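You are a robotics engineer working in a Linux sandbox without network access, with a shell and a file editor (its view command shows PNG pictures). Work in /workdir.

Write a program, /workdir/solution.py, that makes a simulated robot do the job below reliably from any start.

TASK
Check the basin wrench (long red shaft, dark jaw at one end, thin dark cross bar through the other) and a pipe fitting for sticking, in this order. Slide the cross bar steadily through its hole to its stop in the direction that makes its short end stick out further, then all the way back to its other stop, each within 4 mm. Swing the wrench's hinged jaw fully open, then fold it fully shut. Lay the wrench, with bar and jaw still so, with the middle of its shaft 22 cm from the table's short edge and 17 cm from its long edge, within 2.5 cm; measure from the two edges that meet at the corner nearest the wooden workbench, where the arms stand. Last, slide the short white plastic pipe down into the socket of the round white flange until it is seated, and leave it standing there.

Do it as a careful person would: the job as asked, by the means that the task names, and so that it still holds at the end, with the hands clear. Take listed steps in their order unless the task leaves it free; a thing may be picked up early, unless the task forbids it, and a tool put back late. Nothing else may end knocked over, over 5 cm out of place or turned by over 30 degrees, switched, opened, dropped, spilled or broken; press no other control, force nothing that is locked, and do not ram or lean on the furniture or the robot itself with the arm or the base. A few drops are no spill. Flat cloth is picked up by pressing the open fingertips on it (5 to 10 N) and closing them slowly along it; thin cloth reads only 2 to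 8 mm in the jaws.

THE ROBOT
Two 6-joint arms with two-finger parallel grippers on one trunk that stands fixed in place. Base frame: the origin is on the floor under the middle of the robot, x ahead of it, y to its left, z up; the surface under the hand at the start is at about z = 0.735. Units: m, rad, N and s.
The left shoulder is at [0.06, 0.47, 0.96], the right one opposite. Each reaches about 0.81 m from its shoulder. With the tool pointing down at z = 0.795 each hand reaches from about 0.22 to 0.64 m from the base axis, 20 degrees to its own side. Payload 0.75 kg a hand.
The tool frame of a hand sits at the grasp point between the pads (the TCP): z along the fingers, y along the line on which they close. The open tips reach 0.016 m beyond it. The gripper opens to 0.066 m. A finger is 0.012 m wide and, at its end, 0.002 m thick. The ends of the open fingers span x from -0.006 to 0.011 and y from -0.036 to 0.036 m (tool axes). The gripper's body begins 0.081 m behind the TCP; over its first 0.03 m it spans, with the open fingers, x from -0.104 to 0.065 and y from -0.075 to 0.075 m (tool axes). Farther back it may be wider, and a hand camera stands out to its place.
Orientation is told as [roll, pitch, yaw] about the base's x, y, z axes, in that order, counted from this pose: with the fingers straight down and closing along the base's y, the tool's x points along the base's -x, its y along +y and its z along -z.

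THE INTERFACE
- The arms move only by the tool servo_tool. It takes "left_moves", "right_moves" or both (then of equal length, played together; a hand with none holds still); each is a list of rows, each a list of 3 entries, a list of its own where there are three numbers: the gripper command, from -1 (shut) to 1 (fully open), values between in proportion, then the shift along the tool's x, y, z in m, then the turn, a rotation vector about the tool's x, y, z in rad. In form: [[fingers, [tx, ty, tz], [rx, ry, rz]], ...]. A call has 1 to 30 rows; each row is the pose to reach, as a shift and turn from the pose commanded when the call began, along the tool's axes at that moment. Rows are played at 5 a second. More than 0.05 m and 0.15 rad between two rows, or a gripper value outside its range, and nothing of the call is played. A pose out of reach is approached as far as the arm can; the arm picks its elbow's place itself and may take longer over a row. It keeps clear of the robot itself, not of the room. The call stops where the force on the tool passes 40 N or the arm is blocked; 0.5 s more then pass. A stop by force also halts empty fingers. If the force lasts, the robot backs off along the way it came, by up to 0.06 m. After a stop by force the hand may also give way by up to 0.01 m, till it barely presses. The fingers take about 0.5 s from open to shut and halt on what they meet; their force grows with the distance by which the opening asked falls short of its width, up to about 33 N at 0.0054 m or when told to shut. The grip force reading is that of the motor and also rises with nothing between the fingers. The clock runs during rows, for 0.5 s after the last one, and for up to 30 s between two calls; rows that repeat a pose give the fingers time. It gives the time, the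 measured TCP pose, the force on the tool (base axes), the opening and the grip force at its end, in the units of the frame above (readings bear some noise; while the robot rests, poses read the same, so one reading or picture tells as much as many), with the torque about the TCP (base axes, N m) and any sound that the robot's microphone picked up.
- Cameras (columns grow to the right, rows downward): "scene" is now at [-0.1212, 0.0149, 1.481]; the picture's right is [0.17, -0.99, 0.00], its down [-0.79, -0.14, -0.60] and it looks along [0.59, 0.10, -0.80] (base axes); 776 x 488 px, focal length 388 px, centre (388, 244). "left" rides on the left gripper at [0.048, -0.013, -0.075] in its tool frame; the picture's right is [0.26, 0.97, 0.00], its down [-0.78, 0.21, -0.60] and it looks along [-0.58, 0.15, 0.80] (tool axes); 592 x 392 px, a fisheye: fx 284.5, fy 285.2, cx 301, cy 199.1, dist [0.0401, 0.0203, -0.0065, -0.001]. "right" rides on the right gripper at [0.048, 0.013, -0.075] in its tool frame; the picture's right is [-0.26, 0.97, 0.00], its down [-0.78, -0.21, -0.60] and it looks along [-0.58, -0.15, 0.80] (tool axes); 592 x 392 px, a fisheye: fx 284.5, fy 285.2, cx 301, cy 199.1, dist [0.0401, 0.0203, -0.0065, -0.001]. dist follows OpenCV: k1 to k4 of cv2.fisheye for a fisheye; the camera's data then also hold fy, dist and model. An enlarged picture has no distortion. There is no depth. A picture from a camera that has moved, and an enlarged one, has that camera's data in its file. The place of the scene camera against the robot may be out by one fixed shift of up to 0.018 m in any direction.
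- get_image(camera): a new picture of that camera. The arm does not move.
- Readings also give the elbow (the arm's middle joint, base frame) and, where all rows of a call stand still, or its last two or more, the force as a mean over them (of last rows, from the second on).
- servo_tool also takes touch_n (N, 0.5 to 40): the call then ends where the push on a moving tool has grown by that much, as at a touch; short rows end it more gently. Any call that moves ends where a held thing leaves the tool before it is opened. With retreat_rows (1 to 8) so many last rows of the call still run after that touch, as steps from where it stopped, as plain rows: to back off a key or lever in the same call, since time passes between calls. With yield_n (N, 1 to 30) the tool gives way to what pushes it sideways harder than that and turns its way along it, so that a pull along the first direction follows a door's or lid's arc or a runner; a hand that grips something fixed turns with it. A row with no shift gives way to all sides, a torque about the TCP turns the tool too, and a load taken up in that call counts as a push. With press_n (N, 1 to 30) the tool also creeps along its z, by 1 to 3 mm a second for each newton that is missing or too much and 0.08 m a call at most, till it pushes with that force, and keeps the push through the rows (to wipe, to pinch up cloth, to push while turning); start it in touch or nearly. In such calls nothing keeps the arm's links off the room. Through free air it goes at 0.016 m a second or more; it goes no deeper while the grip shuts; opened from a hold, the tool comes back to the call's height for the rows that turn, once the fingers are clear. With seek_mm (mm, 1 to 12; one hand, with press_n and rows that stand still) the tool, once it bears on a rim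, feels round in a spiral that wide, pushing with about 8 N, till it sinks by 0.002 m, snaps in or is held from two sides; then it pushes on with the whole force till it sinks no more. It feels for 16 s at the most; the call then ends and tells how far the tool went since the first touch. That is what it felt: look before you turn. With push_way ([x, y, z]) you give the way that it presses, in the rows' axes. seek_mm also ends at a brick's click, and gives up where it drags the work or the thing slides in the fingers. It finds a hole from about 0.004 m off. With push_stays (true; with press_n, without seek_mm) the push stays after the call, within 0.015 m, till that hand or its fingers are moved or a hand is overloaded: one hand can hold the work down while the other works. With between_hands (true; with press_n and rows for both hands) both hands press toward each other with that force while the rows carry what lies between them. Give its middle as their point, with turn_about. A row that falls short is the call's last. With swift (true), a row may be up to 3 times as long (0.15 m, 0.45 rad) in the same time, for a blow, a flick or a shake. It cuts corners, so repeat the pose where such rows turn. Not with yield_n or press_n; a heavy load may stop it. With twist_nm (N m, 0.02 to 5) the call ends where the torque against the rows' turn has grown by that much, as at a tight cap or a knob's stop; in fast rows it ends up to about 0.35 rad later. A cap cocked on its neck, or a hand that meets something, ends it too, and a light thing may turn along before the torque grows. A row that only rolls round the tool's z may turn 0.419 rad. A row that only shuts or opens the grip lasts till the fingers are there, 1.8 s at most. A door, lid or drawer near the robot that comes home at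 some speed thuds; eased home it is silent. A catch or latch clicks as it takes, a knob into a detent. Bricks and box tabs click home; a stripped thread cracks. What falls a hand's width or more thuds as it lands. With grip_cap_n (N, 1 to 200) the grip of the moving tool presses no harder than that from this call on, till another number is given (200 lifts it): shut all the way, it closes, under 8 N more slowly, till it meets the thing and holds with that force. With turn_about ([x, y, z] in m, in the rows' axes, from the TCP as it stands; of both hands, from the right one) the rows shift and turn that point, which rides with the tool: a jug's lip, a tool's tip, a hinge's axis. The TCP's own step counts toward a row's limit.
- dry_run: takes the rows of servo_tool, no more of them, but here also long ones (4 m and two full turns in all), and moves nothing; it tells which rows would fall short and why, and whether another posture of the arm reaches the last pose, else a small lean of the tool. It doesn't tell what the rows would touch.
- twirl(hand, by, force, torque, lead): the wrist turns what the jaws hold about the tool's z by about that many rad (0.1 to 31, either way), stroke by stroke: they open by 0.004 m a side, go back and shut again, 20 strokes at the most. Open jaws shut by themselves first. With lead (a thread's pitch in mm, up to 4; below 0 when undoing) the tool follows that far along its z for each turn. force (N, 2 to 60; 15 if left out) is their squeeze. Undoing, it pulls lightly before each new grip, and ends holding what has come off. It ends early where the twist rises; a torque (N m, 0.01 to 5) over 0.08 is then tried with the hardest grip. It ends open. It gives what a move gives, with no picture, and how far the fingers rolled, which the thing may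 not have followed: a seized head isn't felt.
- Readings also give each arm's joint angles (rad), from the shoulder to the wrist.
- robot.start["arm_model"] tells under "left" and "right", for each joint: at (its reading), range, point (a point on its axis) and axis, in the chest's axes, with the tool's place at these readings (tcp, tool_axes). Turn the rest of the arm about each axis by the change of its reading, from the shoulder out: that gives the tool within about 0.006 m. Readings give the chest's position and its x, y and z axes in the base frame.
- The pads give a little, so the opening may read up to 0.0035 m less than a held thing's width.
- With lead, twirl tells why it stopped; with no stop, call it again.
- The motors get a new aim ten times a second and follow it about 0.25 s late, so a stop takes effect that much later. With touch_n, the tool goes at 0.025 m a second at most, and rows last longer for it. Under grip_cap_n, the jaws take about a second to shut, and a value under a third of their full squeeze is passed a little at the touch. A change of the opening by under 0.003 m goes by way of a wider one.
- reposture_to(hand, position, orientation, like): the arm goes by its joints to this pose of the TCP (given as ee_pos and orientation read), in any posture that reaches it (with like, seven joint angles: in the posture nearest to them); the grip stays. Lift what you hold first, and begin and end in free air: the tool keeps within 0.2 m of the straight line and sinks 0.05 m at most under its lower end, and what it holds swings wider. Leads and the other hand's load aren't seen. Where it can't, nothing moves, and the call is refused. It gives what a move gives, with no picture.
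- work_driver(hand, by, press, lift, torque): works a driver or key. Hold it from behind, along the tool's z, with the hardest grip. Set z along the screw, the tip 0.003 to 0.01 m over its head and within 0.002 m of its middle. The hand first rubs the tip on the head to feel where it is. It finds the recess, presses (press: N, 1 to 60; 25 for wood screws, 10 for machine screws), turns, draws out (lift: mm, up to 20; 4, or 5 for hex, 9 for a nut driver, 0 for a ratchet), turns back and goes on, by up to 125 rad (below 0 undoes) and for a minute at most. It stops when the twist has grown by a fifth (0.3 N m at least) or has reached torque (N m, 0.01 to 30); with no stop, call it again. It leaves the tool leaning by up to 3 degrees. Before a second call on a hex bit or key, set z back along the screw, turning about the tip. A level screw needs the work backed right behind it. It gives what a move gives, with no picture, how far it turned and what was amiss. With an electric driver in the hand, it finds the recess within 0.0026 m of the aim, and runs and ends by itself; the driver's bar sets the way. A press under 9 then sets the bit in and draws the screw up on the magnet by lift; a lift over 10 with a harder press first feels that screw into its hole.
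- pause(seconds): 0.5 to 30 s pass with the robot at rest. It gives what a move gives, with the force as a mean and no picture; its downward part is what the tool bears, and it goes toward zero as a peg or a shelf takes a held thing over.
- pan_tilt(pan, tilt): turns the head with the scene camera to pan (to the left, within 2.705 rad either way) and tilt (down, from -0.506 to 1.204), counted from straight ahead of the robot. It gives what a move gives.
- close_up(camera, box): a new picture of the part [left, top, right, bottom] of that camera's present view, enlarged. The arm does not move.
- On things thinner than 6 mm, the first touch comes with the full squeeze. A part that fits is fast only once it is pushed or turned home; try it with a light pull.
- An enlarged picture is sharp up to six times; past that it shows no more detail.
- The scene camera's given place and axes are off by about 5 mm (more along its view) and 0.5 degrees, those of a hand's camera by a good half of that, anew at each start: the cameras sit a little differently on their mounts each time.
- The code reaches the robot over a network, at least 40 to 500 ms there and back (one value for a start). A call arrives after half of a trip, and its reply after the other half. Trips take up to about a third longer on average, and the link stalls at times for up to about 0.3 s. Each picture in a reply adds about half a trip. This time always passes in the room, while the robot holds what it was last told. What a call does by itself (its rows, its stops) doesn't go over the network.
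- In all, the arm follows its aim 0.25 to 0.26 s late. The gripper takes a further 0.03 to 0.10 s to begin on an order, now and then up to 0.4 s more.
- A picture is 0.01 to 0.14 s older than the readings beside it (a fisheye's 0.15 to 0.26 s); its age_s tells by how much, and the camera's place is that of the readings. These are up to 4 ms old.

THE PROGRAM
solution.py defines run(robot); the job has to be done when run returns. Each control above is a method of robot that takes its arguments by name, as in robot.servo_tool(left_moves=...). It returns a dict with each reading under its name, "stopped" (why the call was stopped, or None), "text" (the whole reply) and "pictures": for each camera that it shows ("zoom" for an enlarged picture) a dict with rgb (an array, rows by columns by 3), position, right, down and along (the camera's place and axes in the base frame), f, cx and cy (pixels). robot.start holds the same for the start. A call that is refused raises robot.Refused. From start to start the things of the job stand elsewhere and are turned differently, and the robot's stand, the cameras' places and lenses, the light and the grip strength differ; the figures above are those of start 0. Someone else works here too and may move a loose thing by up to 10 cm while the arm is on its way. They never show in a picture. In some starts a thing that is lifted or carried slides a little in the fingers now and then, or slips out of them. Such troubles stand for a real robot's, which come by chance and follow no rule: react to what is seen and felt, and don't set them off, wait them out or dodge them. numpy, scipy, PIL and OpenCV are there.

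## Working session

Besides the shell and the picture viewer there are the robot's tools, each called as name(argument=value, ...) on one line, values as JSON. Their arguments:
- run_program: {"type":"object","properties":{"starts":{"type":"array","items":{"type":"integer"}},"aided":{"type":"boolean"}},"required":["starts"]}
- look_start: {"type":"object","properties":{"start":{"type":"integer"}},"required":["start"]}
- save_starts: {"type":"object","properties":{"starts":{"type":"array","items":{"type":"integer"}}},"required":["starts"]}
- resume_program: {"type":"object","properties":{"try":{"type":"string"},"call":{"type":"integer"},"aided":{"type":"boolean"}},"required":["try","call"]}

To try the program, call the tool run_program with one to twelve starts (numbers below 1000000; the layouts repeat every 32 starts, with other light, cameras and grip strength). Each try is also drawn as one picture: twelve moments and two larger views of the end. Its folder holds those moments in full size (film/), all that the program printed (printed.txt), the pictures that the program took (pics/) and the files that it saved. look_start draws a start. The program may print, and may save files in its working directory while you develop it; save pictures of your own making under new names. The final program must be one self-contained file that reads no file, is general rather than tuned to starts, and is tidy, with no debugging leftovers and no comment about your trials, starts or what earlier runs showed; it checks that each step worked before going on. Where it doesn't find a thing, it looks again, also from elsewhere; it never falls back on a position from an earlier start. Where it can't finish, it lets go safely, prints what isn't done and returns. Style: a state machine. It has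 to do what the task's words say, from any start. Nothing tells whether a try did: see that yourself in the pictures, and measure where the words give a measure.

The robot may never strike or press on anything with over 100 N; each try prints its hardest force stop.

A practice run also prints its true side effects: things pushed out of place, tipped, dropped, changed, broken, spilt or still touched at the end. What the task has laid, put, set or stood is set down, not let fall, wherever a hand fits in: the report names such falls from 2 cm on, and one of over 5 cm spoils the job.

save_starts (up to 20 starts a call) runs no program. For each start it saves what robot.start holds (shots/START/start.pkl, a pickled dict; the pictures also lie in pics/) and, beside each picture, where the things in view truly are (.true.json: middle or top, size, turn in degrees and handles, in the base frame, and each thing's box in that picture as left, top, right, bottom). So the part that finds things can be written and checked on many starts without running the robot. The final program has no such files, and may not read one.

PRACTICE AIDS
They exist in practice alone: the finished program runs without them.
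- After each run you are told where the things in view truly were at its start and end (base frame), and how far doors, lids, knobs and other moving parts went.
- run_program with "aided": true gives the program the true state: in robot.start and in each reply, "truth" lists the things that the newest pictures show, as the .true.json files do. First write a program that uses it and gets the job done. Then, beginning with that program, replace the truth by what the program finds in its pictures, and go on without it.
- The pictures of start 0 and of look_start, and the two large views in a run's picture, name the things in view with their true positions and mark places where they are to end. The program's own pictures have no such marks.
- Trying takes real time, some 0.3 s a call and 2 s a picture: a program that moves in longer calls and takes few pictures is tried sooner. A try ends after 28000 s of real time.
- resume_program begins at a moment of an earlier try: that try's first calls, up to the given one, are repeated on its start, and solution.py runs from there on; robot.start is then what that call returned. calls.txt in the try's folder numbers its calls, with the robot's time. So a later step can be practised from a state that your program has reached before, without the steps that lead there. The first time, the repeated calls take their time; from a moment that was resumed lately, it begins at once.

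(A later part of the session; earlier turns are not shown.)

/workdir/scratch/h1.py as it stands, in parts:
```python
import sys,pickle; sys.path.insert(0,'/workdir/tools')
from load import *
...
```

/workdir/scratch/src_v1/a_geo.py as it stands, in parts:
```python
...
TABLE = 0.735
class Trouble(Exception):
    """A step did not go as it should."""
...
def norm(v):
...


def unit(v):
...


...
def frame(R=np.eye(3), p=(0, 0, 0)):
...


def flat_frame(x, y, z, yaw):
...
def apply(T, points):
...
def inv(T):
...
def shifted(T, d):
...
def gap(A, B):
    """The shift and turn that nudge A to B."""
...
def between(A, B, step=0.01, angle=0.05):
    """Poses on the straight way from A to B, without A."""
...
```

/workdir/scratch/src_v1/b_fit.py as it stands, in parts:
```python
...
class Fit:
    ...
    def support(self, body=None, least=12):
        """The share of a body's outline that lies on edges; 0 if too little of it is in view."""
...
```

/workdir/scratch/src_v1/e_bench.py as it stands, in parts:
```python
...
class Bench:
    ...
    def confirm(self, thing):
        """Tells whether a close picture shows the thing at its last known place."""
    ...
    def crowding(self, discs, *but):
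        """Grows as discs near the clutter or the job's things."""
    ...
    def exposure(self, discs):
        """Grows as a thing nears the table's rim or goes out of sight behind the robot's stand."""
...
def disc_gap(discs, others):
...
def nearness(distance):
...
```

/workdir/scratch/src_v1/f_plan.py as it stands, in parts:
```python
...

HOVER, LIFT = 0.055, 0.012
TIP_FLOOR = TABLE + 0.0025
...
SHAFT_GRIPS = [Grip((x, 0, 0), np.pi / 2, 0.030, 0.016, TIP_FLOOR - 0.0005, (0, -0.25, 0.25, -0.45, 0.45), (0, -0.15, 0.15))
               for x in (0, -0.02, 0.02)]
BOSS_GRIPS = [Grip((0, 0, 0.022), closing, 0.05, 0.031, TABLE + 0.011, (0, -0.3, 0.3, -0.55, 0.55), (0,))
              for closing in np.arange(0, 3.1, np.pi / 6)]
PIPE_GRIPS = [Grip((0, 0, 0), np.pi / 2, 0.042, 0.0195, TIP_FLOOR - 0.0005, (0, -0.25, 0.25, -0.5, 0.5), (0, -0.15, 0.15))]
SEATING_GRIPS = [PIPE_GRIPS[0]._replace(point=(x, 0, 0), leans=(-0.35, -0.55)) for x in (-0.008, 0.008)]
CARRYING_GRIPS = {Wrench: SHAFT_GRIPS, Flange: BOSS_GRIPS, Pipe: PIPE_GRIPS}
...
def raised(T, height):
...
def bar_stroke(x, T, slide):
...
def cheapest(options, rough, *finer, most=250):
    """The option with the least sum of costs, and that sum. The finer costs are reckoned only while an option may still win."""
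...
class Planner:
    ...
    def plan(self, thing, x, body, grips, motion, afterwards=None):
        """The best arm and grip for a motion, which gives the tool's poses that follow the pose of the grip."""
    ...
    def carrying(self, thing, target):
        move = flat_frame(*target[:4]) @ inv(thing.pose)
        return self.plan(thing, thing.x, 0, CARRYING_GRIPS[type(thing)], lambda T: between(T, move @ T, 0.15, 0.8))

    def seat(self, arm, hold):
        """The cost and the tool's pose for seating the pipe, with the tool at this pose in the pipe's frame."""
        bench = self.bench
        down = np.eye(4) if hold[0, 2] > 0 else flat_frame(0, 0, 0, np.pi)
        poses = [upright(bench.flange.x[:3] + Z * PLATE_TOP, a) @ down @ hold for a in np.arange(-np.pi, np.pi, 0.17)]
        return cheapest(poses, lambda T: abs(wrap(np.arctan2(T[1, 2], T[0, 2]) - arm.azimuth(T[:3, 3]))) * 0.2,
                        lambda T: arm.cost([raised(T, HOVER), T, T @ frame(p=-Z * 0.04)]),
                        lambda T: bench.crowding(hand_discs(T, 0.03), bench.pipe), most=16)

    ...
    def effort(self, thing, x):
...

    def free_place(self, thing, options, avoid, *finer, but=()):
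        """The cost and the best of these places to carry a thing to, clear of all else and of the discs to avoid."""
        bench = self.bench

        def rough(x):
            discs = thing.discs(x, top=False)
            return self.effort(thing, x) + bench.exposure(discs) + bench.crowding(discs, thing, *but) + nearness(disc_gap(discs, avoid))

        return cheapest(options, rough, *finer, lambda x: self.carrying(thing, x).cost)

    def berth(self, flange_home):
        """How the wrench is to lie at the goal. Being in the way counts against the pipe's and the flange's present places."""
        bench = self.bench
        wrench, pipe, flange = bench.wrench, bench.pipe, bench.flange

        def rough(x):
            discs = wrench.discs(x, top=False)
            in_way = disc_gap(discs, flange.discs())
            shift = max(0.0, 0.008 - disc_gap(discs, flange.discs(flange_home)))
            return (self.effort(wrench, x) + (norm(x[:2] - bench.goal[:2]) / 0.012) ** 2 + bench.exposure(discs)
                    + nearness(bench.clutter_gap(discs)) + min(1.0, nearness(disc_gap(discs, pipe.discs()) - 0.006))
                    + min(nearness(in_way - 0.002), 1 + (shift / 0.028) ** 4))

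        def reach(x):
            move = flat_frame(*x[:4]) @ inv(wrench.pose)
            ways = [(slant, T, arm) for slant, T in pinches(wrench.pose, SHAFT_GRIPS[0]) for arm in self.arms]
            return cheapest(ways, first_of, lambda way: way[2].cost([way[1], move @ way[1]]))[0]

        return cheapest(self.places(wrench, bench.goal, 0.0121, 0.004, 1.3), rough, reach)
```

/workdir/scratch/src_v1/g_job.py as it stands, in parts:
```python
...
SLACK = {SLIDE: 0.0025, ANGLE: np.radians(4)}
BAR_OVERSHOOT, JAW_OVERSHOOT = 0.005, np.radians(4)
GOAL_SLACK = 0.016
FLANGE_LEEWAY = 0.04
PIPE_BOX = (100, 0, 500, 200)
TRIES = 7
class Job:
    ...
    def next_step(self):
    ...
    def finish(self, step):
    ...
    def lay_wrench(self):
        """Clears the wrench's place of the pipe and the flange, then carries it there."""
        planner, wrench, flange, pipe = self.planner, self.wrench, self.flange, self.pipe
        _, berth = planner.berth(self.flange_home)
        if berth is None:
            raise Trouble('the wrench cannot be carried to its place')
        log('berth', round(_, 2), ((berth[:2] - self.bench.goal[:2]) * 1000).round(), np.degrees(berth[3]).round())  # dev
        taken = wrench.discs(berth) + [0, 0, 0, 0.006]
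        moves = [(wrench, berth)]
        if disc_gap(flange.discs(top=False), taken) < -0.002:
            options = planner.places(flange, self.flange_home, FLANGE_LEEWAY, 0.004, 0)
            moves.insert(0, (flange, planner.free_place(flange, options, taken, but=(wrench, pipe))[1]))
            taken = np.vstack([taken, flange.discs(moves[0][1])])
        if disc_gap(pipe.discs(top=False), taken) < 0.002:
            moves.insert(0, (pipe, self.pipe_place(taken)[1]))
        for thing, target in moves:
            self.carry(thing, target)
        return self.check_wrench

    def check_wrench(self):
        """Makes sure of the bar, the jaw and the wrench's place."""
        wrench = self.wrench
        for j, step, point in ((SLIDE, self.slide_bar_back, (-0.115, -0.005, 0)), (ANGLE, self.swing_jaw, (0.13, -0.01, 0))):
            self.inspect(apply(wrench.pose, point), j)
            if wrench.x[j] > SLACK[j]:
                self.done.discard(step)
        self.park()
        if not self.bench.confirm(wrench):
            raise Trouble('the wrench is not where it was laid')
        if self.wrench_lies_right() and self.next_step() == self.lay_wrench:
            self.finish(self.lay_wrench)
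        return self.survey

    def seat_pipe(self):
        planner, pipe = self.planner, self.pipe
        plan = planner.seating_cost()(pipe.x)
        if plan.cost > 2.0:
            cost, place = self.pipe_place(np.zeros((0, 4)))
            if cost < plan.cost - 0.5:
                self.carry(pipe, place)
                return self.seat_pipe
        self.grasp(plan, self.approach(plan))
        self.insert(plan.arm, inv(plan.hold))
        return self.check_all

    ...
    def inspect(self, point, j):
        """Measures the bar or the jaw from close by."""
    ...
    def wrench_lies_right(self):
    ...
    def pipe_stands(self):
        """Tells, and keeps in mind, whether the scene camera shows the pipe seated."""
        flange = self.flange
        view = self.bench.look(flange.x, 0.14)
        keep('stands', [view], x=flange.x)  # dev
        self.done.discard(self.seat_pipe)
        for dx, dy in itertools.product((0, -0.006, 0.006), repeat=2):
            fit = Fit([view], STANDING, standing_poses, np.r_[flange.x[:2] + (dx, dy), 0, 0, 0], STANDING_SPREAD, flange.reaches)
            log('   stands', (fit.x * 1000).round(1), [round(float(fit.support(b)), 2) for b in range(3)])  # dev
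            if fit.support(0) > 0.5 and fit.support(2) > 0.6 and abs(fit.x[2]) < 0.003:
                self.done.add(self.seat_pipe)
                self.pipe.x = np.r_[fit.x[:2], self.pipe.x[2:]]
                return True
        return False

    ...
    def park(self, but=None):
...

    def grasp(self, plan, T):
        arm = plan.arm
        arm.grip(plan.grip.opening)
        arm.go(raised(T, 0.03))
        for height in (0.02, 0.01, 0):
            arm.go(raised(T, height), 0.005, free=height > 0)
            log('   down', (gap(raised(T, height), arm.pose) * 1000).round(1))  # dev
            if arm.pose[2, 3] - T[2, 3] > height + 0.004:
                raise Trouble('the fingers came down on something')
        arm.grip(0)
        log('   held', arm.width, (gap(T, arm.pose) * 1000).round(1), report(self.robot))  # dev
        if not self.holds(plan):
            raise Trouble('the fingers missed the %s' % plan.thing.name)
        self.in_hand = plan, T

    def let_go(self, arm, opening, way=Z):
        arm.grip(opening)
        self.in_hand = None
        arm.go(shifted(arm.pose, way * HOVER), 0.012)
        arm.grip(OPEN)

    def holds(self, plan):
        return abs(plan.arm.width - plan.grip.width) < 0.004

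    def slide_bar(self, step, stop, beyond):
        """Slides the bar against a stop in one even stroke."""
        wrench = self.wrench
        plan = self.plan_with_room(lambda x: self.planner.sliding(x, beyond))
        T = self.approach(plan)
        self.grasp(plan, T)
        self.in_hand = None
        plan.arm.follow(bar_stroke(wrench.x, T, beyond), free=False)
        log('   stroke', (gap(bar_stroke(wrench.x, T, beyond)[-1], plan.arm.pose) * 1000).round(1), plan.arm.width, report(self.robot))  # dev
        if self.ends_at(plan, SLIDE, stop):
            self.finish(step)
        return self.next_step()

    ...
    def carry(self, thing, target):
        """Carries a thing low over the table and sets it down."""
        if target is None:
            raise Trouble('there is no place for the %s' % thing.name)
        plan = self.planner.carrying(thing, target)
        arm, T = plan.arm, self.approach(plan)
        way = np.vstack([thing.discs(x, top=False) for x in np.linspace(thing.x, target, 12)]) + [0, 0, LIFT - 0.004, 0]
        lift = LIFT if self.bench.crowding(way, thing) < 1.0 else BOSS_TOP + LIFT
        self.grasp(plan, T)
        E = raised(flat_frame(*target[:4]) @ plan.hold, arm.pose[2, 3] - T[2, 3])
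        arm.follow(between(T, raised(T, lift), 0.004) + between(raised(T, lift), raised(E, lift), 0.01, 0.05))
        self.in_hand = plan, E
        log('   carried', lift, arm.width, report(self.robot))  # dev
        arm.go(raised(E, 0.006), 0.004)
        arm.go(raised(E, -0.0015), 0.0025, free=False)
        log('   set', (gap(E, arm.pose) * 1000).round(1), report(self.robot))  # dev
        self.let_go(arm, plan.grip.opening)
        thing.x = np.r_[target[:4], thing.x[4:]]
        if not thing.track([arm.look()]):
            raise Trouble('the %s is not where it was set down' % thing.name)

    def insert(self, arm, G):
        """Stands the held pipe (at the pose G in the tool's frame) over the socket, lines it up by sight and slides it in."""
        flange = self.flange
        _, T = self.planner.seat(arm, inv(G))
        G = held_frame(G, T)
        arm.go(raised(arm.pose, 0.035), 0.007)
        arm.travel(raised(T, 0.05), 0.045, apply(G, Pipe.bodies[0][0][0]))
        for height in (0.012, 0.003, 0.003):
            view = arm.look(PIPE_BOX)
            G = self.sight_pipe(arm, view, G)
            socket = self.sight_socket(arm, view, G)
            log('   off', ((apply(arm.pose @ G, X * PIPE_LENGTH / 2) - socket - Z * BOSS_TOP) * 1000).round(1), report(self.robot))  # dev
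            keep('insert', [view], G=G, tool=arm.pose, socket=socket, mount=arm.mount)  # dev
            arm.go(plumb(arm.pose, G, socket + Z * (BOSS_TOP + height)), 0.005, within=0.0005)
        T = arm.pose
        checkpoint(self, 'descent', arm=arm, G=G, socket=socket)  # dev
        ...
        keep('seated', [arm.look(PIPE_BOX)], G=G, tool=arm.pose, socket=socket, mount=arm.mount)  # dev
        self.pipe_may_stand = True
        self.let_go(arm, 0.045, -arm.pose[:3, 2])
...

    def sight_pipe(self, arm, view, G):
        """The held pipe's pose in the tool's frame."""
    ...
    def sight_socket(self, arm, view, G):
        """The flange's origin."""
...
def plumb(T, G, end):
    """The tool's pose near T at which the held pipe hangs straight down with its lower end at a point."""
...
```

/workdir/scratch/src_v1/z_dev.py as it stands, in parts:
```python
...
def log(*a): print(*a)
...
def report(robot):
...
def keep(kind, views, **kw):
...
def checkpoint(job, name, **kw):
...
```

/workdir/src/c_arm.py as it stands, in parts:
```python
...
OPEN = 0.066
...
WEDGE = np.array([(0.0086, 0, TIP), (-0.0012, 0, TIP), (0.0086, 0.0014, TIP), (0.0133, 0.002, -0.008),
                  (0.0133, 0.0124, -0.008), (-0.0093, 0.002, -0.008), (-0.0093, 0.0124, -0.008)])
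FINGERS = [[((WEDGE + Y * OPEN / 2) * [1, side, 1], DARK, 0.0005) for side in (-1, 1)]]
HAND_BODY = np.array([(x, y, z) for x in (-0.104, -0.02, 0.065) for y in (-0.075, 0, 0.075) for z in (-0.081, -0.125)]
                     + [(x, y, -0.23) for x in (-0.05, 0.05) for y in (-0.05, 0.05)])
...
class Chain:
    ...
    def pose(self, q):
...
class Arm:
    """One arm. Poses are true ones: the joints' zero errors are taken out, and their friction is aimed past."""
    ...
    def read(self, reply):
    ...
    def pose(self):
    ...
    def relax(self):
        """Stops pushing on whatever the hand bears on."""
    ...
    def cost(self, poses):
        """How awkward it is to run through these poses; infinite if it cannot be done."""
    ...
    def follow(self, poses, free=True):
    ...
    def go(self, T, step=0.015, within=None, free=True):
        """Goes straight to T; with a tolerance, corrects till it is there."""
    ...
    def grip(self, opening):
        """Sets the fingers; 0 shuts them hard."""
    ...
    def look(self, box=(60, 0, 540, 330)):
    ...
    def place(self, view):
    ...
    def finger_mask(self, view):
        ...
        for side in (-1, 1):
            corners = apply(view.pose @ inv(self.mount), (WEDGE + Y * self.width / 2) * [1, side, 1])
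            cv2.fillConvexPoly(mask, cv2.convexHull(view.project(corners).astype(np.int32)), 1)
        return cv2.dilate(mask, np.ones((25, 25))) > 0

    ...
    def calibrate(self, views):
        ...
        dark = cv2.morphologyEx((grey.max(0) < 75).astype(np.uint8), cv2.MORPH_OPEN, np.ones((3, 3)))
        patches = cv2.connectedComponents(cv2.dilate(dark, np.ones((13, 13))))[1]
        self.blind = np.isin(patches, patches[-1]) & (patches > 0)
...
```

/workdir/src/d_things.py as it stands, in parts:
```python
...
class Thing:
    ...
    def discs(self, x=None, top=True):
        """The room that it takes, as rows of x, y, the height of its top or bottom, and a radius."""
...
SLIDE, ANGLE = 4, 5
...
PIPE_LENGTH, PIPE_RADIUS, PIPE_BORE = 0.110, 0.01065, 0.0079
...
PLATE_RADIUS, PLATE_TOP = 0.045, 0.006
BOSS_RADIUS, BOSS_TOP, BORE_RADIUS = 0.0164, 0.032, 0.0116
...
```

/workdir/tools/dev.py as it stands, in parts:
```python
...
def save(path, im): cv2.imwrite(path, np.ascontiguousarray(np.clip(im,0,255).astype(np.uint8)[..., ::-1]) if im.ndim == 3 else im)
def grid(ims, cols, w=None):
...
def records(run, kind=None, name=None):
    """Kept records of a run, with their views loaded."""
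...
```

```bash
cd /workdir; python3 tools/tab.py; ls runs | tail -30; ls runs/022_start25
```

```text
0 W [0.373, 0.048, 0.745] 46.0 | bar [0.262, -0.024, 0.744] [0.72, -0.69, 0.0] 0.008 | jaw [0.481, 0.143, 0.746] [0.468, 0.152, 0.745] [0.0, 0.0, 1.0] 0.2
    pipe [0.425, -0.033, 0.746] -32.0 [0.11, 0.021, 0.021] | fl [0.511, 0.026, 0.751] | tube [0.379, 0.251, 0.745] 43.0 head pan, tilt: [0.171, 0.925] [-0.1212  0.0149  1.481 ]
1 W [0.353, 0.162, 0.745] 46.0 | bar [0.243, 0.091, 0.744] [0.72, -0.69, 0.0] 0.008 | jaw [0.462, 0.258, 0.746] [0.448, 0.267, 0.745] [0.0, 0.0, 1.0] 0.2
    pipe [0.358, -0.076, 0.746] 89.0 [0.11, 0.021, 0.021] | fl [0.419, 0.059, 0.751] | tube [0.344, 0.286, 0.745] 43.0 head pan, tilt: [-0.29, 1.021] [-0.1307 -0.0228  1.4729]
2 W [0.36, 0.174, 0.745] 46.0 | bar [0.25, 0.102, 0.744] [0.72, -0.69, 0.0] 0.008 | jaw [0.469, 0.269, 0.746] [0.455, 0.278, 0.745] [0.0, 0.0, 1.0] 0.2
    pipe [0.423, -0.058, 0.746] -161.0 [0.11, 0.021, 0.021] | fl [0.419, 0.078, 0.751] | tube [0.344, 0.286, 0.745] 43.0 head pan, tilt: [-0.101, 1.096] [-0.1341 -0.0074  1.4672]
3 W [0.41, 0.157, 0.745] 46.0 | bar [0.299, 0.085, 0.745] [0.72, -0.69, -0.03] 0.008 | jaw [0.518, 0.252, 0.746] [0.505, 0.261, 0.745] [0.02, -0.03, 1.0] 0.2
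    pipe [0.429, -0.155, 0.746] 11.0 [0.11, 0.021, 0.021] | fl [0.436, 0.045, 0.751] | tube [0.379, 0.251, 0.745] 43.0 head pan, tilt: [-0.182, 0.998] [-0.1269 -0.0147  1.4747]
4 W [0.343, 0.072, 0.745] 46.0 | bar [0.232, 0.001, 0.744] [0.72, -0.69, 0.0] 0.008 | jaw [0.451, 0.168, 0.746] [0.438, 0.177, 0.745] [0.0, 0.0, 1.0] 0.2
    pipe [0.368, -0.037, 0.746] 60.0 [0.11, 0.021, 0.021] | fl [0.447, 0.071, 0.751] | tube [0.344, 0.286, 0.745] 43.0 head pan, tilt: [0.347, 1.189] [-0.1461  0.0221  1.4608]
5 W [0.376, -0.108, 0.745] 1.0 | bar [0.248, -0.08, 0.744] [0.02, -1.0, 0.0] 0.008 | jaw [0.521, -0.117, 0.746] [0.517, -0.101, 0.745] [-0.01, 0.0, 1.0] 0.2
    pipe [0.252, -0.333, 0.746] -4.0 [0.11, 0.021, 0.021] | fl [0.38, -0.293, 0.751] | tube [0.445, -0.041, 0.745] -2.0 head pan, tilt: [-0.658, 0.939] [-0.1388 -0.0526  1.4798]
6 W [0.365, 0.139, 0.745] 46.0 | bar [0.255, 0.068, 0.744] [0.72, -0.69, 0.0] 0.008 | jaw [0.473, 0.234, 0.746] [0.46, 0.243, 0.745] [0.0, 0.0, 1.0] 0.2
    pipe [0.414, -0.104, 0.746] 50.0 [0.11, 0.021, 0.021] | fl [0.47, 0.03, 0.751] | tube [0.379, 0.251, 0.745] 43.0 head pan, tilt: [-0.206, 1.075] [-0.1335 -0.0155  1.4688]
7 W [0.352, 0.062, 0.745] 46.0 | bar [0.241, -0.009, 0.744] [0.72, -0.69, 0.0] 0.008 | jaw [0.46, 0.157, 0.746] [0.447, 0.166, 0.745] [0.0, 0.0, 1.0] 0.2
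    pipe [0.412, -0.135, 0.746] 87.0 [0.11, 0.021, 0.021] | fl [0.453, 0.021, 0.751] | tube [0.379, 0.251, 0.745] 43.0 head pan, tilt: [-0.379, 0.995] [-0.131  -0.0303  1.4751]
8 W [0.386, 0.075, 0.745] 46.0 | bar [0.275, 0.003, 0.744] [0.72, -0.69, 0.0] 0.008 | jaw [0.494, 0.17, 0.746] [0.481, 0.179, 0.745] [0.0, 0.0, 1.0] 0.2
    pipe [0.456, -0.203, 0.746] 134.0 [0.11, 0.021, 0.021] | fl [0.462, 0.018, 0.751] | tube [0.379, 0.251, 0.745] 43.0 head pan, tilt: [-0.058, 0.941] [-0.1212 -0.0049  1.4796]
9 W [0.39, 0.075, 0.745] 46.0 | bar [0.279, 0.003, 0.744] [0.72, -0.69, 0.0] 0.008 | jaw [0.498, 0.17, 0.746] [0.485, 0.179, 0.745] [0.0, 0.0, 1.0] 0.2
    pipe [0.387, -0.086, 0.746] -31.0 [0.11, 0.021, 0.021] | fl [0.495, -0.028, 0.751] | tube [0.379, 0.251, 0.745] 43.0 head pan, tilt: [0.03, 1.1] [-0.1341  0.0022  1.467 ]
10 W [0.433, 0.149, 0.745] 46.0 | bar [0.323, 0.077, 0.744] [0.72, -0.69, -0.02] 0.008 | jaw [0.542, 0.244, 0.746] [0.528, 0.253, 0.745] [0.01, -0.02, 1.0] 0.2
    pipe [0.3, -0.055, 0.746] -35.0 [0.11, 0.021, 0.021] | fl [0.451, -0.003, 0.751] | tube [0.379, 0.251, 0.745] 43.0 head pan, tilt: [0.393, 0.915] [-0.1259  0.0336  1.4819]
11 W [0.346, 0.08, 0.745] 46.0 | bar [0.235, 0.009, 0.744] [0.72, -0.69, 0.0] 0.008 | jaw [0.454, 0.176, 0.746] [0.441, 0.185, 0.745] [0.0, 0.0, 1.0] 0.2
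    pipe [0.348, -0.066, 0.746] -176.0 [0.11, 0.021, 0.021] | fl [0.47, 0.016, 0.751] | tube [0.379, 0.251, 0.745] 43.0 head pan, tilt: [-0.272, 0.913] [-0.1222 -0.0237  1.4821]
12 W [0.352, 0.134, 0.745] 46.0 | bar [0.241, 0.063, 0.744] [0.72, -0.69, 0.0] 0.008 | jaw [0.46, 0.229, 0.746] [0.447, 0.238, 0.745] [0.0, 0.0, 1.0] 0.2
    pipe [0.351, -0.069, 0.746] 53.0 [0.11, 0.021, 0.021] | fl [0.501, -0.068, 0.751] | tube [0.379, 0.251, 0.745] 43.0 head pan, tilt: [-0.265, 1.03] [-0.1309 -0.0206  1.4722]
13 W [0.342, 0.094, 0.745] 46.0 | bar [0.231, 0.023, 0.744] [0.72, -0.69, 0.0] 0.008 | jaw [0.45, 0.19, 0.746] [0.437, 0.199, 0.745] [0.0, 0.0, 1.0] 0.2
    pipe [0.438, -0.064, 0.746] -138.0 [0.11, 0.021, 0.021] | fl [0.438, 0.071, 0.751] | tube [0.344, 0.286, 0.745] 43.0 head pan, tilt: [0.456, 1.173] [-0.1474  0.0292  1.4619]
14 W [0.378, 0.114, 0.745] 46.0 | bar [0.267, 0.042, 0.744] [0.72, -0.69, 0.0] 0.008 | jaw [0.486, 0.209, 0.746] [0.473, 0.218, 0.745] [0.0, 0.0, 1.0] 0.2
    pipe [0.325, -0.073, 0.746] 134.0 [0.11, 0.021, 0.021] | fl [0.449, 0.015, 0.751] | tube [0.379, 0.251, 0.745] 43.0 head pan, tilt: [-0.246, 1.084] [-0.1349 -0.0183  1.4682]
15 W [0.35, 0.121, 0.745] 46.0 | bar [0.239, 0.049, 0.744] [0.72, -0.69, 0.0] 0.008 | jaw [0.458, 0.216, 0.746] [0.445, 0.225, 0.745] [0.0, 0.0, 1.0] 0.2
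    pipe [0.301, -0.054, 0.746] -72.0 [0.11, 0.021, 0.021] | fl [0.512, -0.052, 0.751] | tube [0.379, 0.251, 0.745] 43.0 head pan, tilt: [0.073, 0.841] [-0.1143  0.0068  1.4884]
16 W [0.409, 0.081, 0.745] 46.0 | bar [0.298, 0.009, 0.744] [0.72, -0.69, 0.0] 0.008 | jaw [0.517, 0.176, 0.746] [0.504, 0.185, 0.745] [0.0, 0.0, 1.0] 0.2
    pipe [0.456, -0.153, 0.746] 33.0 [0.11, 0.021, 0.021] | fl [0.453, -0.008, 0.751] | tube [0.379, 0.251, 0.745] 43.0 head pan, tilt: [0.014, 0.998] [-1.2560e-01  1.1000e-03  1.4748e+00]
17 W [0.357, 0.06, 0.745] 46.0 | bar [0.246, -0.012, 0.744] [0.72, -0.69, 0.0] 0.008 | jaw [0.465, 0.155, 0.746] [0.452, 0.164, 0.745] [0.0, 0.0, 1.0] 0.2
    pipe [0.39, -0.124, 0.746] 102.0 [0.11, 0.021, 0.021] | fl [0.447, 0.02, 0.751] | tube [0.379, 0.251, 0.745] 43.0 head pan, tilt: [-0.293, 1.054] [-0.1335 -0.0221  1.4703]
18 W [0.449, 0.064, 0.745] 46.0 | bar [0.338, -0.007, 0.744] [0.72, -0.69, 0.0] 0.008 | jaw [0.557, 0.159, 0.746] [0.544, 0.168, 0.745] [0.0, 0.0, 1.0] 0.2
    pipe [0.394, -0.111, 0.746] -172.0 [0.11, 0.021, 0.021] | fl [0.491, -0.04, 0.751] | tube [0.379, 0.251, 0.745] 43.0 head pan, tilt: [-0.145, 0.869] [-0.1168 -0.0132  1.4859]
19 W [0.415, 0.139, 0.745] 46.0 | bar [0.304, 0.067, 0.744] [0.72, -0.69, 0.0] 0.008 | jaw [0.523, 0.234, 0.746] [0.51, 0.243, 0.745] [0.0, 0.0, 1.0] 0.2
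    pipe [0.384, -0.049, 0.746] -117.0 [0.11, 0.021, 0.021] | fl [0.511, 0.026, 0.751] | tube [0.379, 0.251, 0.745] 43.0 head pan, tilt: [0.106, 1.093] [-0.1339  0.0077  1.4675]
20 W [0.415, 0.08, 0.745] 46.0 | bar [0.305, 0.009, 0.744] [0.72, -0.69, 0.0] 0.008 | jaw [0.524, 0.176, 0.746] [0.51, 0.185, 0.745] [0.0, 0.0, 1.0] 0.2
    pipe [0.396, -0.102, 0.746] 132.0 [0.11, 0.021, 0.021] | fl [0.476, -0.046, 0.751] | tube [0.379, 0.251, 0.745] 43.0 head pan, tilt: [0.049, 0.904] [-0.1185  0.0042  1.4828]
21 W [0.388, 0.085, 0.745] 46.0 | bar [0.278, 0.013, 0.744] [0.72, -0.69, 0.0] 0.008 | jaw [0.497, 0.18, 0.746] [0.484, 0.189, 0.745] [0.0, 0.0, 1.0] 0.2
    pipe [0.397, -0.049, 0.746] -57.0 [0.11, 0.021, 0.021] | fl [0.472, 0.022, 0.751] | tube [0.379, 0.251, 0.745] 43.0 head pan, tilt: [-0.103, 1.016] [-0.1274 -0.0082  1.4734]
22 W [0.342, 0.121, 0.745] 46.0 | bar [0.231, 0.05, 0.744] [0.72, -0.69, 0.0] 0.008 | jaw [0.45, 0.217, 0.746] [0.437, 0.226, 0.745] [0.0, 0.0, 1.0] 0.2
    pipe [0.523, -0.075, 0.746] 51.0 [0.11, 0.021, 0.021] | fl [0.395, -0.008, 0.751] | tube [0.379, 0.251, 0.745] 43.0 head pan, tilt: [0.01, 0.927] [-1.2010e-01  1.0000e-03  1.4807e+00]
23 W [0.376, 0.07, 0.745] 46.0 | bar [0.265, -0.001, 0.744] [0.72, -0.69, 0.0] 0.008 | jaw [0.484, 0.166, 0.746] [0.471, 0.175, 0.745] [0.0, 0.0, 1.0] 0.2
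    pipe [0.455, -0.091, 0.746] -57.0 [0.11, 0.021, 0.021] | fl [0.511, 0.026, 0.751] | tube [0.379, 0.251, 0.745] 43.0 head pan, tilt: [0.051, 1.072] [-0.1318  0.0038  1.469 ]
24 W [0.429, 0.143, 0.745] 46.0 | bar [0.318, 0.072, 0.744] [0.72, -0.69, 0.0] 0.008 | jaw [0.537, 0.238, 0.746] [0.524, 0.247, 0.745] [0.0, 0.0, 1.0] 0.1
    pipe [0.451, -0.12, 0.746] -146.0 [0.11, 0.021, 0.021] | fl [0.46, 0.031, 0.751] | tube [0.379, 0.251, 0.745] 43.0 head pan, tilt: [0.192, 0.86] [-0.1169  0.0174  1.4868]
25 W [0.377, 0.127, 0.745] 46.0 | bar [0.267, 0.055, 0.744] [0.72, -0.69, 0.0] 0.008 | jaw [0.486, 0.222, 0.746] [0.472, 0.231, 0.745] [0.0, 0.0, 1.0] 0.2
    pipe [0.403, -0.055, 0.746] 77.0 [0.11, 0.021, 0.021] | fl [0.511, 0.026, 0.751] | tube [0.379, 0.251, 0.745] 43.0 head pan, tilt: [0.471, 0.864] [-0.1255  0.0415  1.4865]
26 W [0.381, 0.068, 0.745] 46.0 | bar [0.27, -0.003, 0.744] [0.72, -0.69, 0.0] 0.008 | jaw [0.489, 0.164, 0.746] [0.476, 0.173, 0.745] [0.0, 0.0, 1.0] 0.2
    pipe [0.4, -0.071, 0.746] -3.0 [0.11, 0.021, 0.021] | fl [0.481, 0.016, 0.751] | tube [0.379, 0.251, 0.745] 43.0 head pan, tilt: [0.202, 1.016] [-0.1286  0.0161  1.4734]
27 W [0.416, 0.094, 0.745] 46.0 | bar [0.305, 0.022, 0.744] [0.72, -0.69, 0.0] 0.008 | jaw [0.524, 0.189, 0.746] [0.511, 0.198, 0.745] [0.0, 0.0, 1.0] 0.2
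    pipe [0.422, -0.142, 0.746] 41.0 [0.11, 0.021, 0.021] | fl [0.489, -0.041, 0.751] | tube [0.379, 0.251, 0.745] 43.0 head pan, tilt: [-0.075, 0.96] [-0.1228 -0.0064  1.4779]
28 W [0.427, 0.442, 0.745] 1.0 | bar [0.298, 0.47, 0.744] [0.02, -1.0, 0.0] 0.008 | jaw [0.571, 0.433, 0.746] [0.568, 0.448, 0.745] [-0.01, 0.0, 1.0] 0.2
    pipe [0.297, 0.299, 0.746] -49.0 [0.11, 0.021, 0.021] | fl [0.461, 0.283, 0.751] | tube NONE head pan, tilt: [-0.024, 0.986] [-0.1246 -0.002   1.4758]
29 W [0.362, 0.103, 0.745] 46.0 | bar [0.251, 0.031, 0.744] [0.72, -0.69, 0.0] 0.008 | jaw [0.47, 0.198, 0.746] [0.457, 0.207, 0.745] [0.0, 0.0, 1.0] 0.2
    pipe [0.355, -0.075, 0.746] 178.0 [0.11, 0.021, 0.021] | fl [0.462, 0.016, 0.751] | tube [0.379, 0.251, 0.745] 43.0 head pan, tilt: [0.093, 0.984] [-0.1248  0.0077  1.4759]
30 W [0.355, 0.104, 0.745] 46.0 | bar [0.245, 0.032, 0.744] [0.72, -0.69, 0.0] 0.008 | jaw [0.464, 0.199, 0.746] [0.45, 0.208, 0.745] [0.0, 0.0, 1.0] 0.2
    pipe [0.382, -0.068, 0.746] 14.0 [0.11, 0.021, 0.021] | fl [0.476, 0.062, 0.751] | tube [0.344, 0.286, 0.745] 43.0 head pan, tilt: [0.391, 0.941] [-0.1276  0.0328  1.4796]
31 W [0.395, 0.129, 0.745] 46.0 | bar [0.284, 0.058, 0.744] [0.72, -0.69, 0.0] 0.008 | jaw [0.503, 0.224, 0.746] [0.49, 0.233, 0.745] [0.0, 0.0, 1.0] 0.2
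    pipe [0.494, -0.069, 0.746] -35.0 [0.11, 0.021, 0.021] | fl [0.511, 0.026, 0.751] | tube [0.379, 0.251, 0.745] 43.0 head pan, tilt: [0.302, 0.942] [-0.1251  0.0255  1.4795]
011_start5
011_start9
012_start14
013_start14
013_start3
014_start14
014_start25
015_start25
015_start6
016_start25
017_start3
018_start33
018_start37
018_start42
018_start50
018_start54
018_start60
019_start33
019_start42
019_start50
020_start25
021_start25
022_start0
022_start25
022_start9
023_start0
024_start9
025_start9
026_start9
027_start9
calls.txt
ck_050_survey.pkl
ck_056_slide_bar_out.pkl
ck_069_slide_bar_back.pkl
ck_082_swing_jaw.pkl
ck_097_lay_wrench.pkl
ck_112_check_wrench.pkl
ck_118_survey.pkl
ck_124_seat_pipe.pkl
ck_126_survey.pkl
ck_134_seat_pipe.pkl
ck_163_descent.pkl
ck_172_survey.pkl
ck_179_seat_pipe.pkl
ck_207_descent.pkl
ck_215_survey.pkl
ck_222_seat_pipe.pkl
ck_251_descent.pkl
ck_260_survey.pkl
ck_267_seat_pipe.pkl
ck_298_descent.pkl
ck_307_survey.pkl
ck_314_seat_pipe.pkl
ck_340_descent.pkl
ck_349_survey.pkl
ck_356_seat_pipe.pkl
ck_386_descent.pkl
ck_393_check_all.pkl
film
film.png
log.pkl
pics
printed.txt
solution.py
trace.txt
```

```bash
cd /workdir; cat scratch/t1.py; cat > scratch/v1.py <<'EOF'
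import sys; sys.path.insert(0,'tools'); from dev import *
R = records('022_start25', 'insert') + records('022_start0', 'insert')+ records('022_start9', 'insert')
ims=[]
for r in R[2::6][:6]:
    ims.append(r['views'][0].rgb); print(r['run'], r['G'][:3,0].round(2), r['G'][:3,3].round(3))
save('scratch/a.png', grid(ims,3))
EOF
python3 scratch/v1.py
```

```text
import sys; sys.path.insert(0,'tools')
from dev import *
log=lambda *a:None
THINGS={'basin wrench':Wrench,'white pipe':Pipe,'flange':Flange}
def show(r,size=420):
    th=THINGS[r['name']](); th.x=r['x'].copy()
    ok=th.track(r['views'],r['radius'])
    fit=th.fit(r['views'],th.x)
    im=marks(r['views'][0],fit)
    im=cv2.resize(im,(size,int(size*im.shape[0]/im.shape[1])),interpolation=cv2.INTER_AREA)
    txt=f"{ok} "+' '.join('%.2f'%fit.support(b) for b in range(len(th.bodies)))+(' s%.1f j%.1f'%(th.x[4]*1000,np.degrees(th.x[5])) if r['name']=='basin wrench' else '')
    cv2.putText(im,txt,(4,16),0,0.5,(255,255,0),1,cv2.LINE_AA)
    return im
022_start25 [-0.95 -0.    0.32] [0.013 0.    0.007]
022_start25 [-0.94  0.01  0.35] [-0.006  0.001  0.014]
022_start25 [-0.93 -0.    0.37] [-0.001  0.     0.017]
022_start0 [-0.85 -0.    0.53] [-0.002 -0.     0.018]
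022_start0 [-0.85  0.01  0.52] [0.009 0.    0.008]
022_start9 [-0.85  0.    0.52] [-0.003  0.     0.016]
```

View /workdir/scratch/a.png

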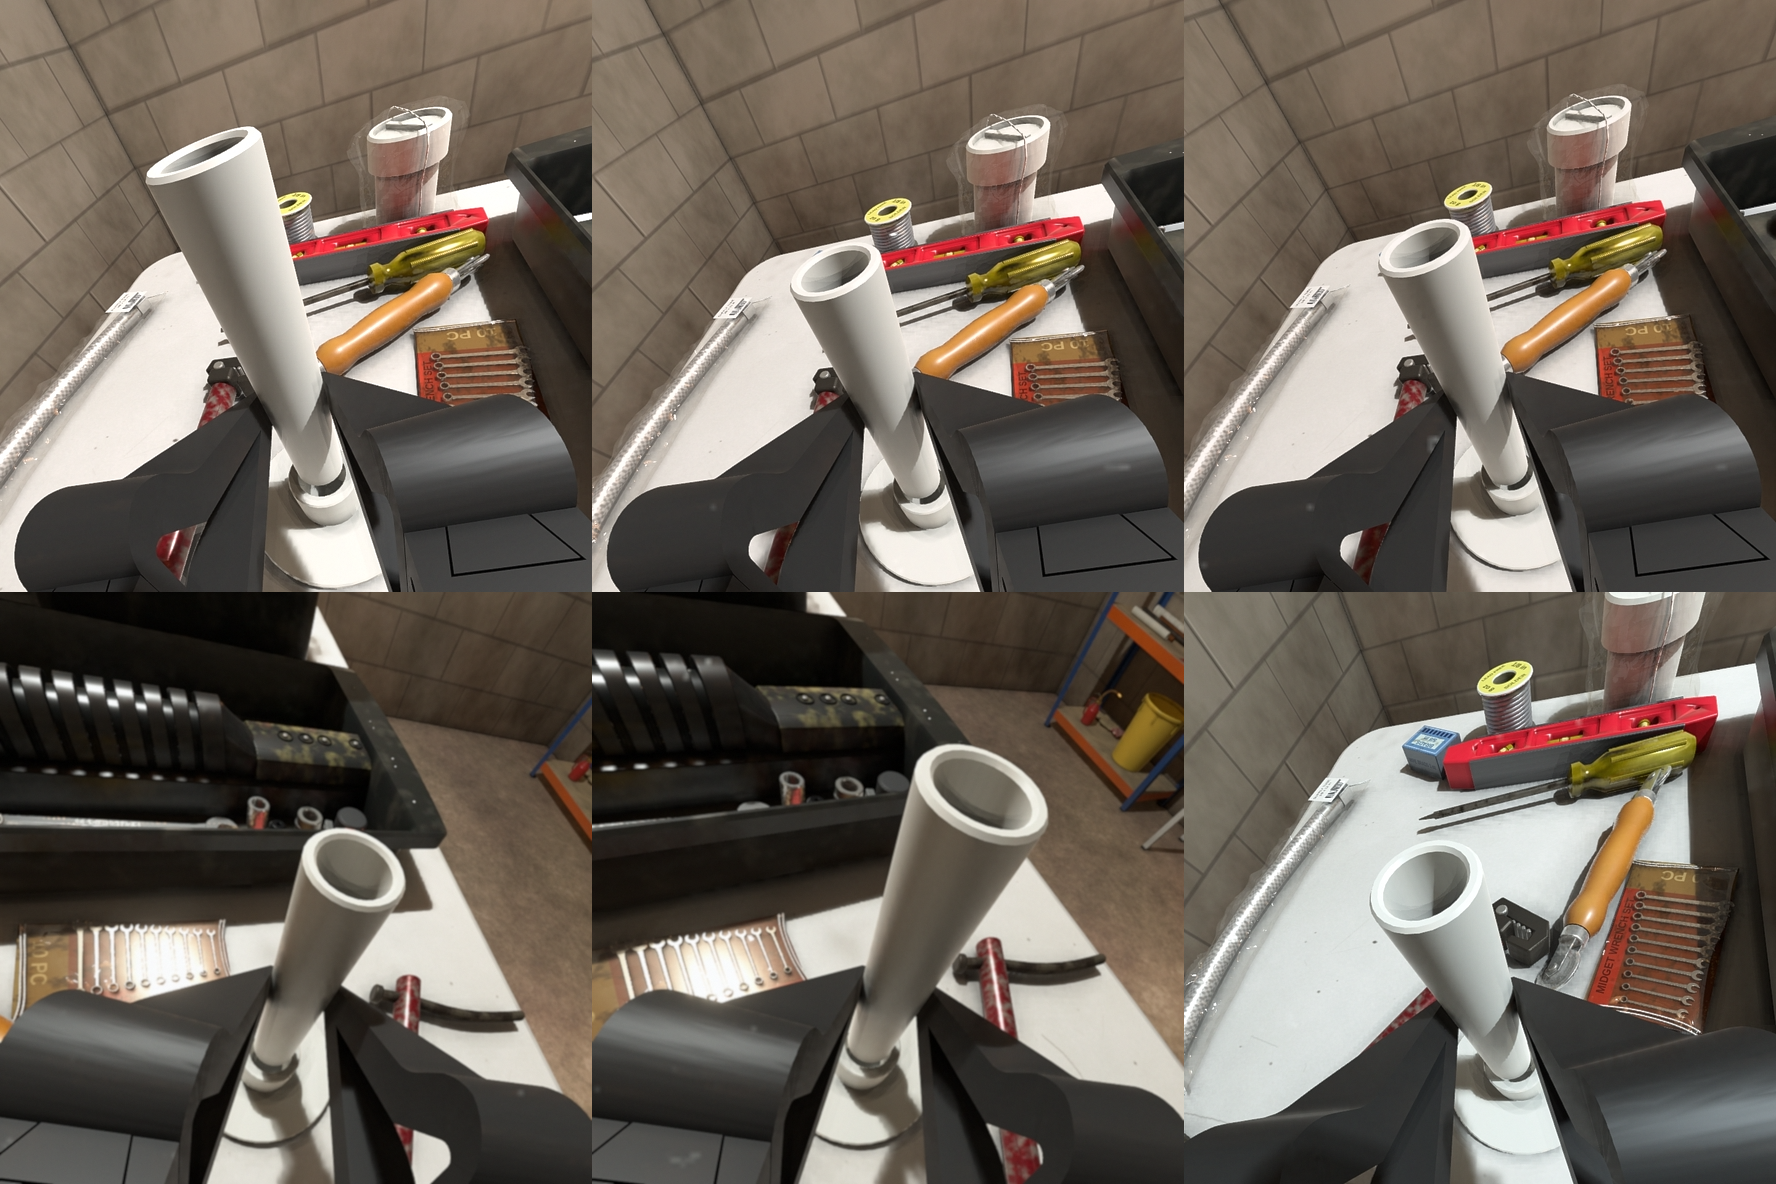

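```bash
cd /workdir; cat > tools/ed.py <<'EOF'
def sub(path, old, new):
    path = '/workdir/src/' + path if '/' not in path else path
    s = open(path).read()
    assert s.count(old) == 1, (path, old, s.count(old))
    open(path, 'w').write(s.replace(old, new))
def block(path, start, end, new):
    """Replaces from the line that begins with start up to (not including) the one that begins with end."""
    path = '/workdir/src/' + path
    s = open(path).read()
    assert s.count(start) == 1, (start, s.count(start))
    i = s.index(start); j = s.index(end, i + len(start))
    open(path, 'w').write(s[:i] + new + s[j:])
EOF
python3 - <<'EOF'
import sys; sys.path.insert(0,'/workdir/tools'); from ed import *
F='f_plan.py'
sub(F, "HOVER, LIFT = 0.055, 0.012", "HOVER, LOW_LIFT, HIGH_LIFT = 0.055, 0.018, 0.046")
sub(F, """               for x in (0, -0.02, 0.02)]
""", """               for x in (0, -0.008, 0.008)]
""")
sub(F, "leans=(-0.35, -0.55)) for x in (-0.008, 0.008)]", "leans=(-0.4, -0.55, -0.7)) for x in (-0.018, 0.018)]")
sub(F, """        return self.plan(thing, thing.x, 0, CARRYING_GRIPS[type(thing)], lambda T: between(T, move @ T, 0.15, 0.8))
""", """        return self.plan(thing, thing.x, 0, CARRYING_GRIPS[type(thing)], lambda T: between(T, move @ T, 0.15, 0.8))

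    def passage(self, thing, target):
        \"\"\"The cost and the height for carrying a thing past all that lies on its way to a place.\"\"\"
        way = np.vstack([thing.discs(x, top=False) for x in np.linspace(thing.x, target, 12)[1:]])
        return min((extra + self.bench.crowding(way + [0, 0, lift - 0.008, 0], thing), lift) for lift, extra in ((LOW_LIFT, 0), (HIGH_LIFT, 0.6)))
""")
sub(F, """                        lambda T: arm.cost([raised(T, HOVER), T, T @ frame(p=-Z * 0.04)]),
""", """                        lambda T: 2 * nearness((apply(T, HAND_BODY)[:, 2].min() - TABLE - 0.008) / 4),
                        lambda T: arm.cost([raised(T, HOVER), T, T @ frame(p=-Z * 0.04)]),
""")
sub(F, """            discs = thing.discs(x, top=False)
            return self.effort(thing, x) + bench.exposure(discs) + bench.crowding(discs, thing, *but) + nearness(disc_gap(discs, avoid))

        return cheapest(options, rough, *finer, lambda x: self.carrying(thing, x).cost)
""", """            discs = thing.discs(x, top=False) + [0, 0, 0, margin]
            return self.effort(thing, x) + bench.exposure(discs) + bench.crowding(discs, thing, *but) + nearness(disc_gap(discs, avoid))

        return cheapest(options, rough, lambda x: self.passage(thing, x)[0], *finer, lambda x: self.carrying(thing, x).cost)
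""")
sub(F, "def free_place(self, thing, options, avoid, *finer, but=()):", "def free_place(self, thing, options, avoid, *finer, but=(), margin=0.006):")
sub(F, """(norm(x[:2] - bench.goal[:2]) / 0.012) ** 2 + bench.exposure(discs)
""", """(norm(x[:2] - bench.goal[:2]) / 0.012) ** 2 + 0.1 * bench.exposure(discs)
""")
sub(F, "0.0121, 0.004, 1.3), rough, reach)", "0.0121, 0.004, 1.3), rough, lambda x: self.passage(wrench, x)[0], reach)")

G='g_job.py'
sub(G, "taken, but=(wrench, pipe))[1]))", "taken, but=(wrench, pipe), margin=0)[1]))")
sub(G, "BAR_OVERSHOOT, JAW_OVERSHOOT = 0.005, np.radians(4)", "BAR_OVERSHOOT, JAW_OVERSHOOT = 0.005, np.radians(4)\nBAR_PRESS = 0.004")
sub(G, """        \"\"\"Slides the bar against a stop in one even stroke.\"\"\"""", """        \"\"\"Slides the bar against a stop in one even stroke, pressing it down lightly so that the wrench stays put.\"\"\"""")
sub(G, "plan.arm.follow(bar_stroke(wrench.x, T, beyond), free=False)", "plan.arm.follow(bar_stroke(wrench.x, raised(T, -BAR_PRESS), beyond), free=False)")
block(G, "    def grasp(self, plan, T):", "    def holds(", '''    def grasp(self, plan, T):
        arm = plan.arm
        arm.grip(plan.grip.opening)
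        arm.go(raised(T, 0.03))
        for height in (0.02, 0.01, 0):
            arm.go(raised(T, height), 0.005, free=height > 0)
            if arm.pose[2, 3] - T[2, 3] > height + 0.003:
                arm.go(raised(T, height - 0.001), free=False)
            log('   down', (gap(raised(T, height), arm.pose) * 1000).round(1))  # dev
            if arm.pose[2, 3] - T[2, 3] > height + 0.0045:
                raise Trouble('the fingers came down on something')
        arm.grip(0)
        log('   held', arm.width, (gap(T, arm.pose) * 1000).round(1), report(self.robot))  # dev
        if not self.holds(plan):
            raise Trouble('the fingers missed the %s' % plan.thing.name)
        self.in_hand = plan, T

    def let_go(self, arm, opening, way=Z):
        arm.relax()
        arm.grip(opening)
        self.in_hand, arm.weight = None, 0.0
        arm.go(shifted(arm.pose, way * HOVER), 0.012)
        arm.grip(OPEN)

''')
block(G, "        way = np.vstack([thing.discs(x, top=False)", "        thing.x = np.r_[target", '''        lift = self.planner.passage(thing, target)[1]
        self.grasp(plan, T)
        T = raised(T, arm.pose[2, 3] - T[2, 3])
        E = flat_frame(*target[:4]) @ inv(thing.pose) @ T
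        arm.weight = thing.weight
        arm.go(raised(T, lift), 0.005, within=0.004)
        log('   lifted', lift, (gap(raised(T, lift), arm.pose) * 1000).round(1), report(self.robot))  # dev
        if not self.holds(plan):
            raise Trouble('the %s slipped out of the fingers' % thing.name)
        arm.follow(between(raised(T, lift), raised(E, lift), 0.01, 0.05))
        self.in_hand = plan, E
        log('   carried', (gap(raised(E, lift), arm.pose) * 1000).round(1), arm.width, report(self.robot))  # dev
        arm.go(raised(E, 0.007), 0.004)
        arm.go(raised(E, -0.002), 0.0025, free=False)
        log('   set', (gap(E, arm.pose) * 1000).round(1), report(self.robot))  # dev
        self.let_go(arm, plan.grip.opening)
''')
block(G, "    def check_wrench(self):", "    def seat_pipe(", '''    def check_wrench(self):
        """Makes sure of the wrench's place, and that the bar and the jaw have stayed at their stops."""
        wrench = self.wrench
        self.park()
        if not self.bench.confirm(wrench):
            raise Trouble('the wrench is not where it was laid')
        lies_right = self.wrench_lies_right()
        for j, step, point in ((SLIDE, self.slide_bar_back, (-0.115, -0.005, 0)), (ANGLE, self.swing_jaw, (0.13, -0.01, 0))):
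            if not (wrench.seen[j] and wrench.x[j] < SLACK[j]):
                self.inspect(apply(wrench.pose, point), j)
            if wrench.x[j] > SLACK[j]:
                self.done.discard(step)
        if lies_right and self.next_step() == self.lay_wrench:
            self.finish(self.lay_wrench)
        return self.survey

''')
sub(G, "fit.support(2) > 0.6 and", "fit.support(2) > 0.85 and")
sub(G, "PIPE_BOX = (100, 0, 500, 200)", "PIPE_BOX = (130, 0, 470, 310)")
block(G, "        for height in (0.012, 0.003, 0.003):", "        self.pipe_may_stand = True", '''        for attempt, height in enumerate([0.012, 0.004] + [-0.005] * 8):
            view = arm.look(PIPE_BOX)
            G = self.sight_pipe(arm, view, G)
            mouth = self.sight_socket(arm, view, G) + Z * BOSS_TOP
            off = apply(arm.pose @ G, X * PIPE_LENGTH / 2) - mouth
            log('   off', (off * 1000).round(1), report(self.robot))  # dev
            keep('insert', [view], G=G, tool=arm.pose, socket=mouth - Z * BOSS_TOP, mount=arm.mount)  # dev
            if attempt == 2: checkpoint(self, 'descent', arm=arm, G=G, mouth=mouth)  # dev
            if off[2] < -0.003:
                break
            beyond = -0.001 * unit(off * [1, 1, 0]) * (attempt > 2)
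            arm.go(plumb(arm.pose, G, mouth + beyond + Z * height), 0.002 if height < 0 else 0.005, free=height > 0)
        else:
            raise Trouble('the pipe missed the socket')
        T = plumb(arm.pose, G, mouth + Z * (PLATE_TOP - BOSS_TOP))
        arm.go(raised(T, -0.005), 0.002, free=False)
        log('   in', (gap(T, arm.pose) * 1000).round(1), report(self.robot))  # dev
        keep('seated', [arm.look(PIPE_BOX)], G=G, tool=arm.pose, socket=mouth - Z * BOSS_TOP, mount=arm.mount)  # dev
''')
C='c_arm.py'
sub(C, "corners = apply(view.pose @ inv(self.mount), (WEDGE + Y * self.width / 2) * [1, side, 1])", "corners = apply(view.pose @ inv(self.mount), (np.vstack([WEDGE, KNUCKLE]) + Y * self.width / 2) * [1, side, 1])")
sub(C, "np.ones((25, 25))", "np.ones((13, 13))")
sub(C, "FINGERS = [[", "KNUCKLE = np.array([(x, y, -0.04) for x in (-0.019, 0.019) for y in (0.002, 0.03)])\nFINGERS = [[")
EOF
cat > scratch/v1.py <<'EOF'
import sys; sys.path.insert(0,'tools'); from dev import *
R = records('022_start25', 'insert') + records('022_start0', 'insert')+ records('022_start9', 'insert')
ims=[]
for r in R[2::6][:6][::2]+R[-1:]:
    v=r['views'][0]; a=Arm.__new__(Arm); a.mount=r['mount']; a.width=0.0195
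    m=a.finger_mask(v); im=v.rgb.copy(); im[m]=(im[m]*0.6+[100,0,0]).astype(np.uint8)
    ims.append(im[300:,100:])
save('scratch/a.png', grid(ims,2))
EOF
python3 scratch/v1.py
```

```text
(no output)
```

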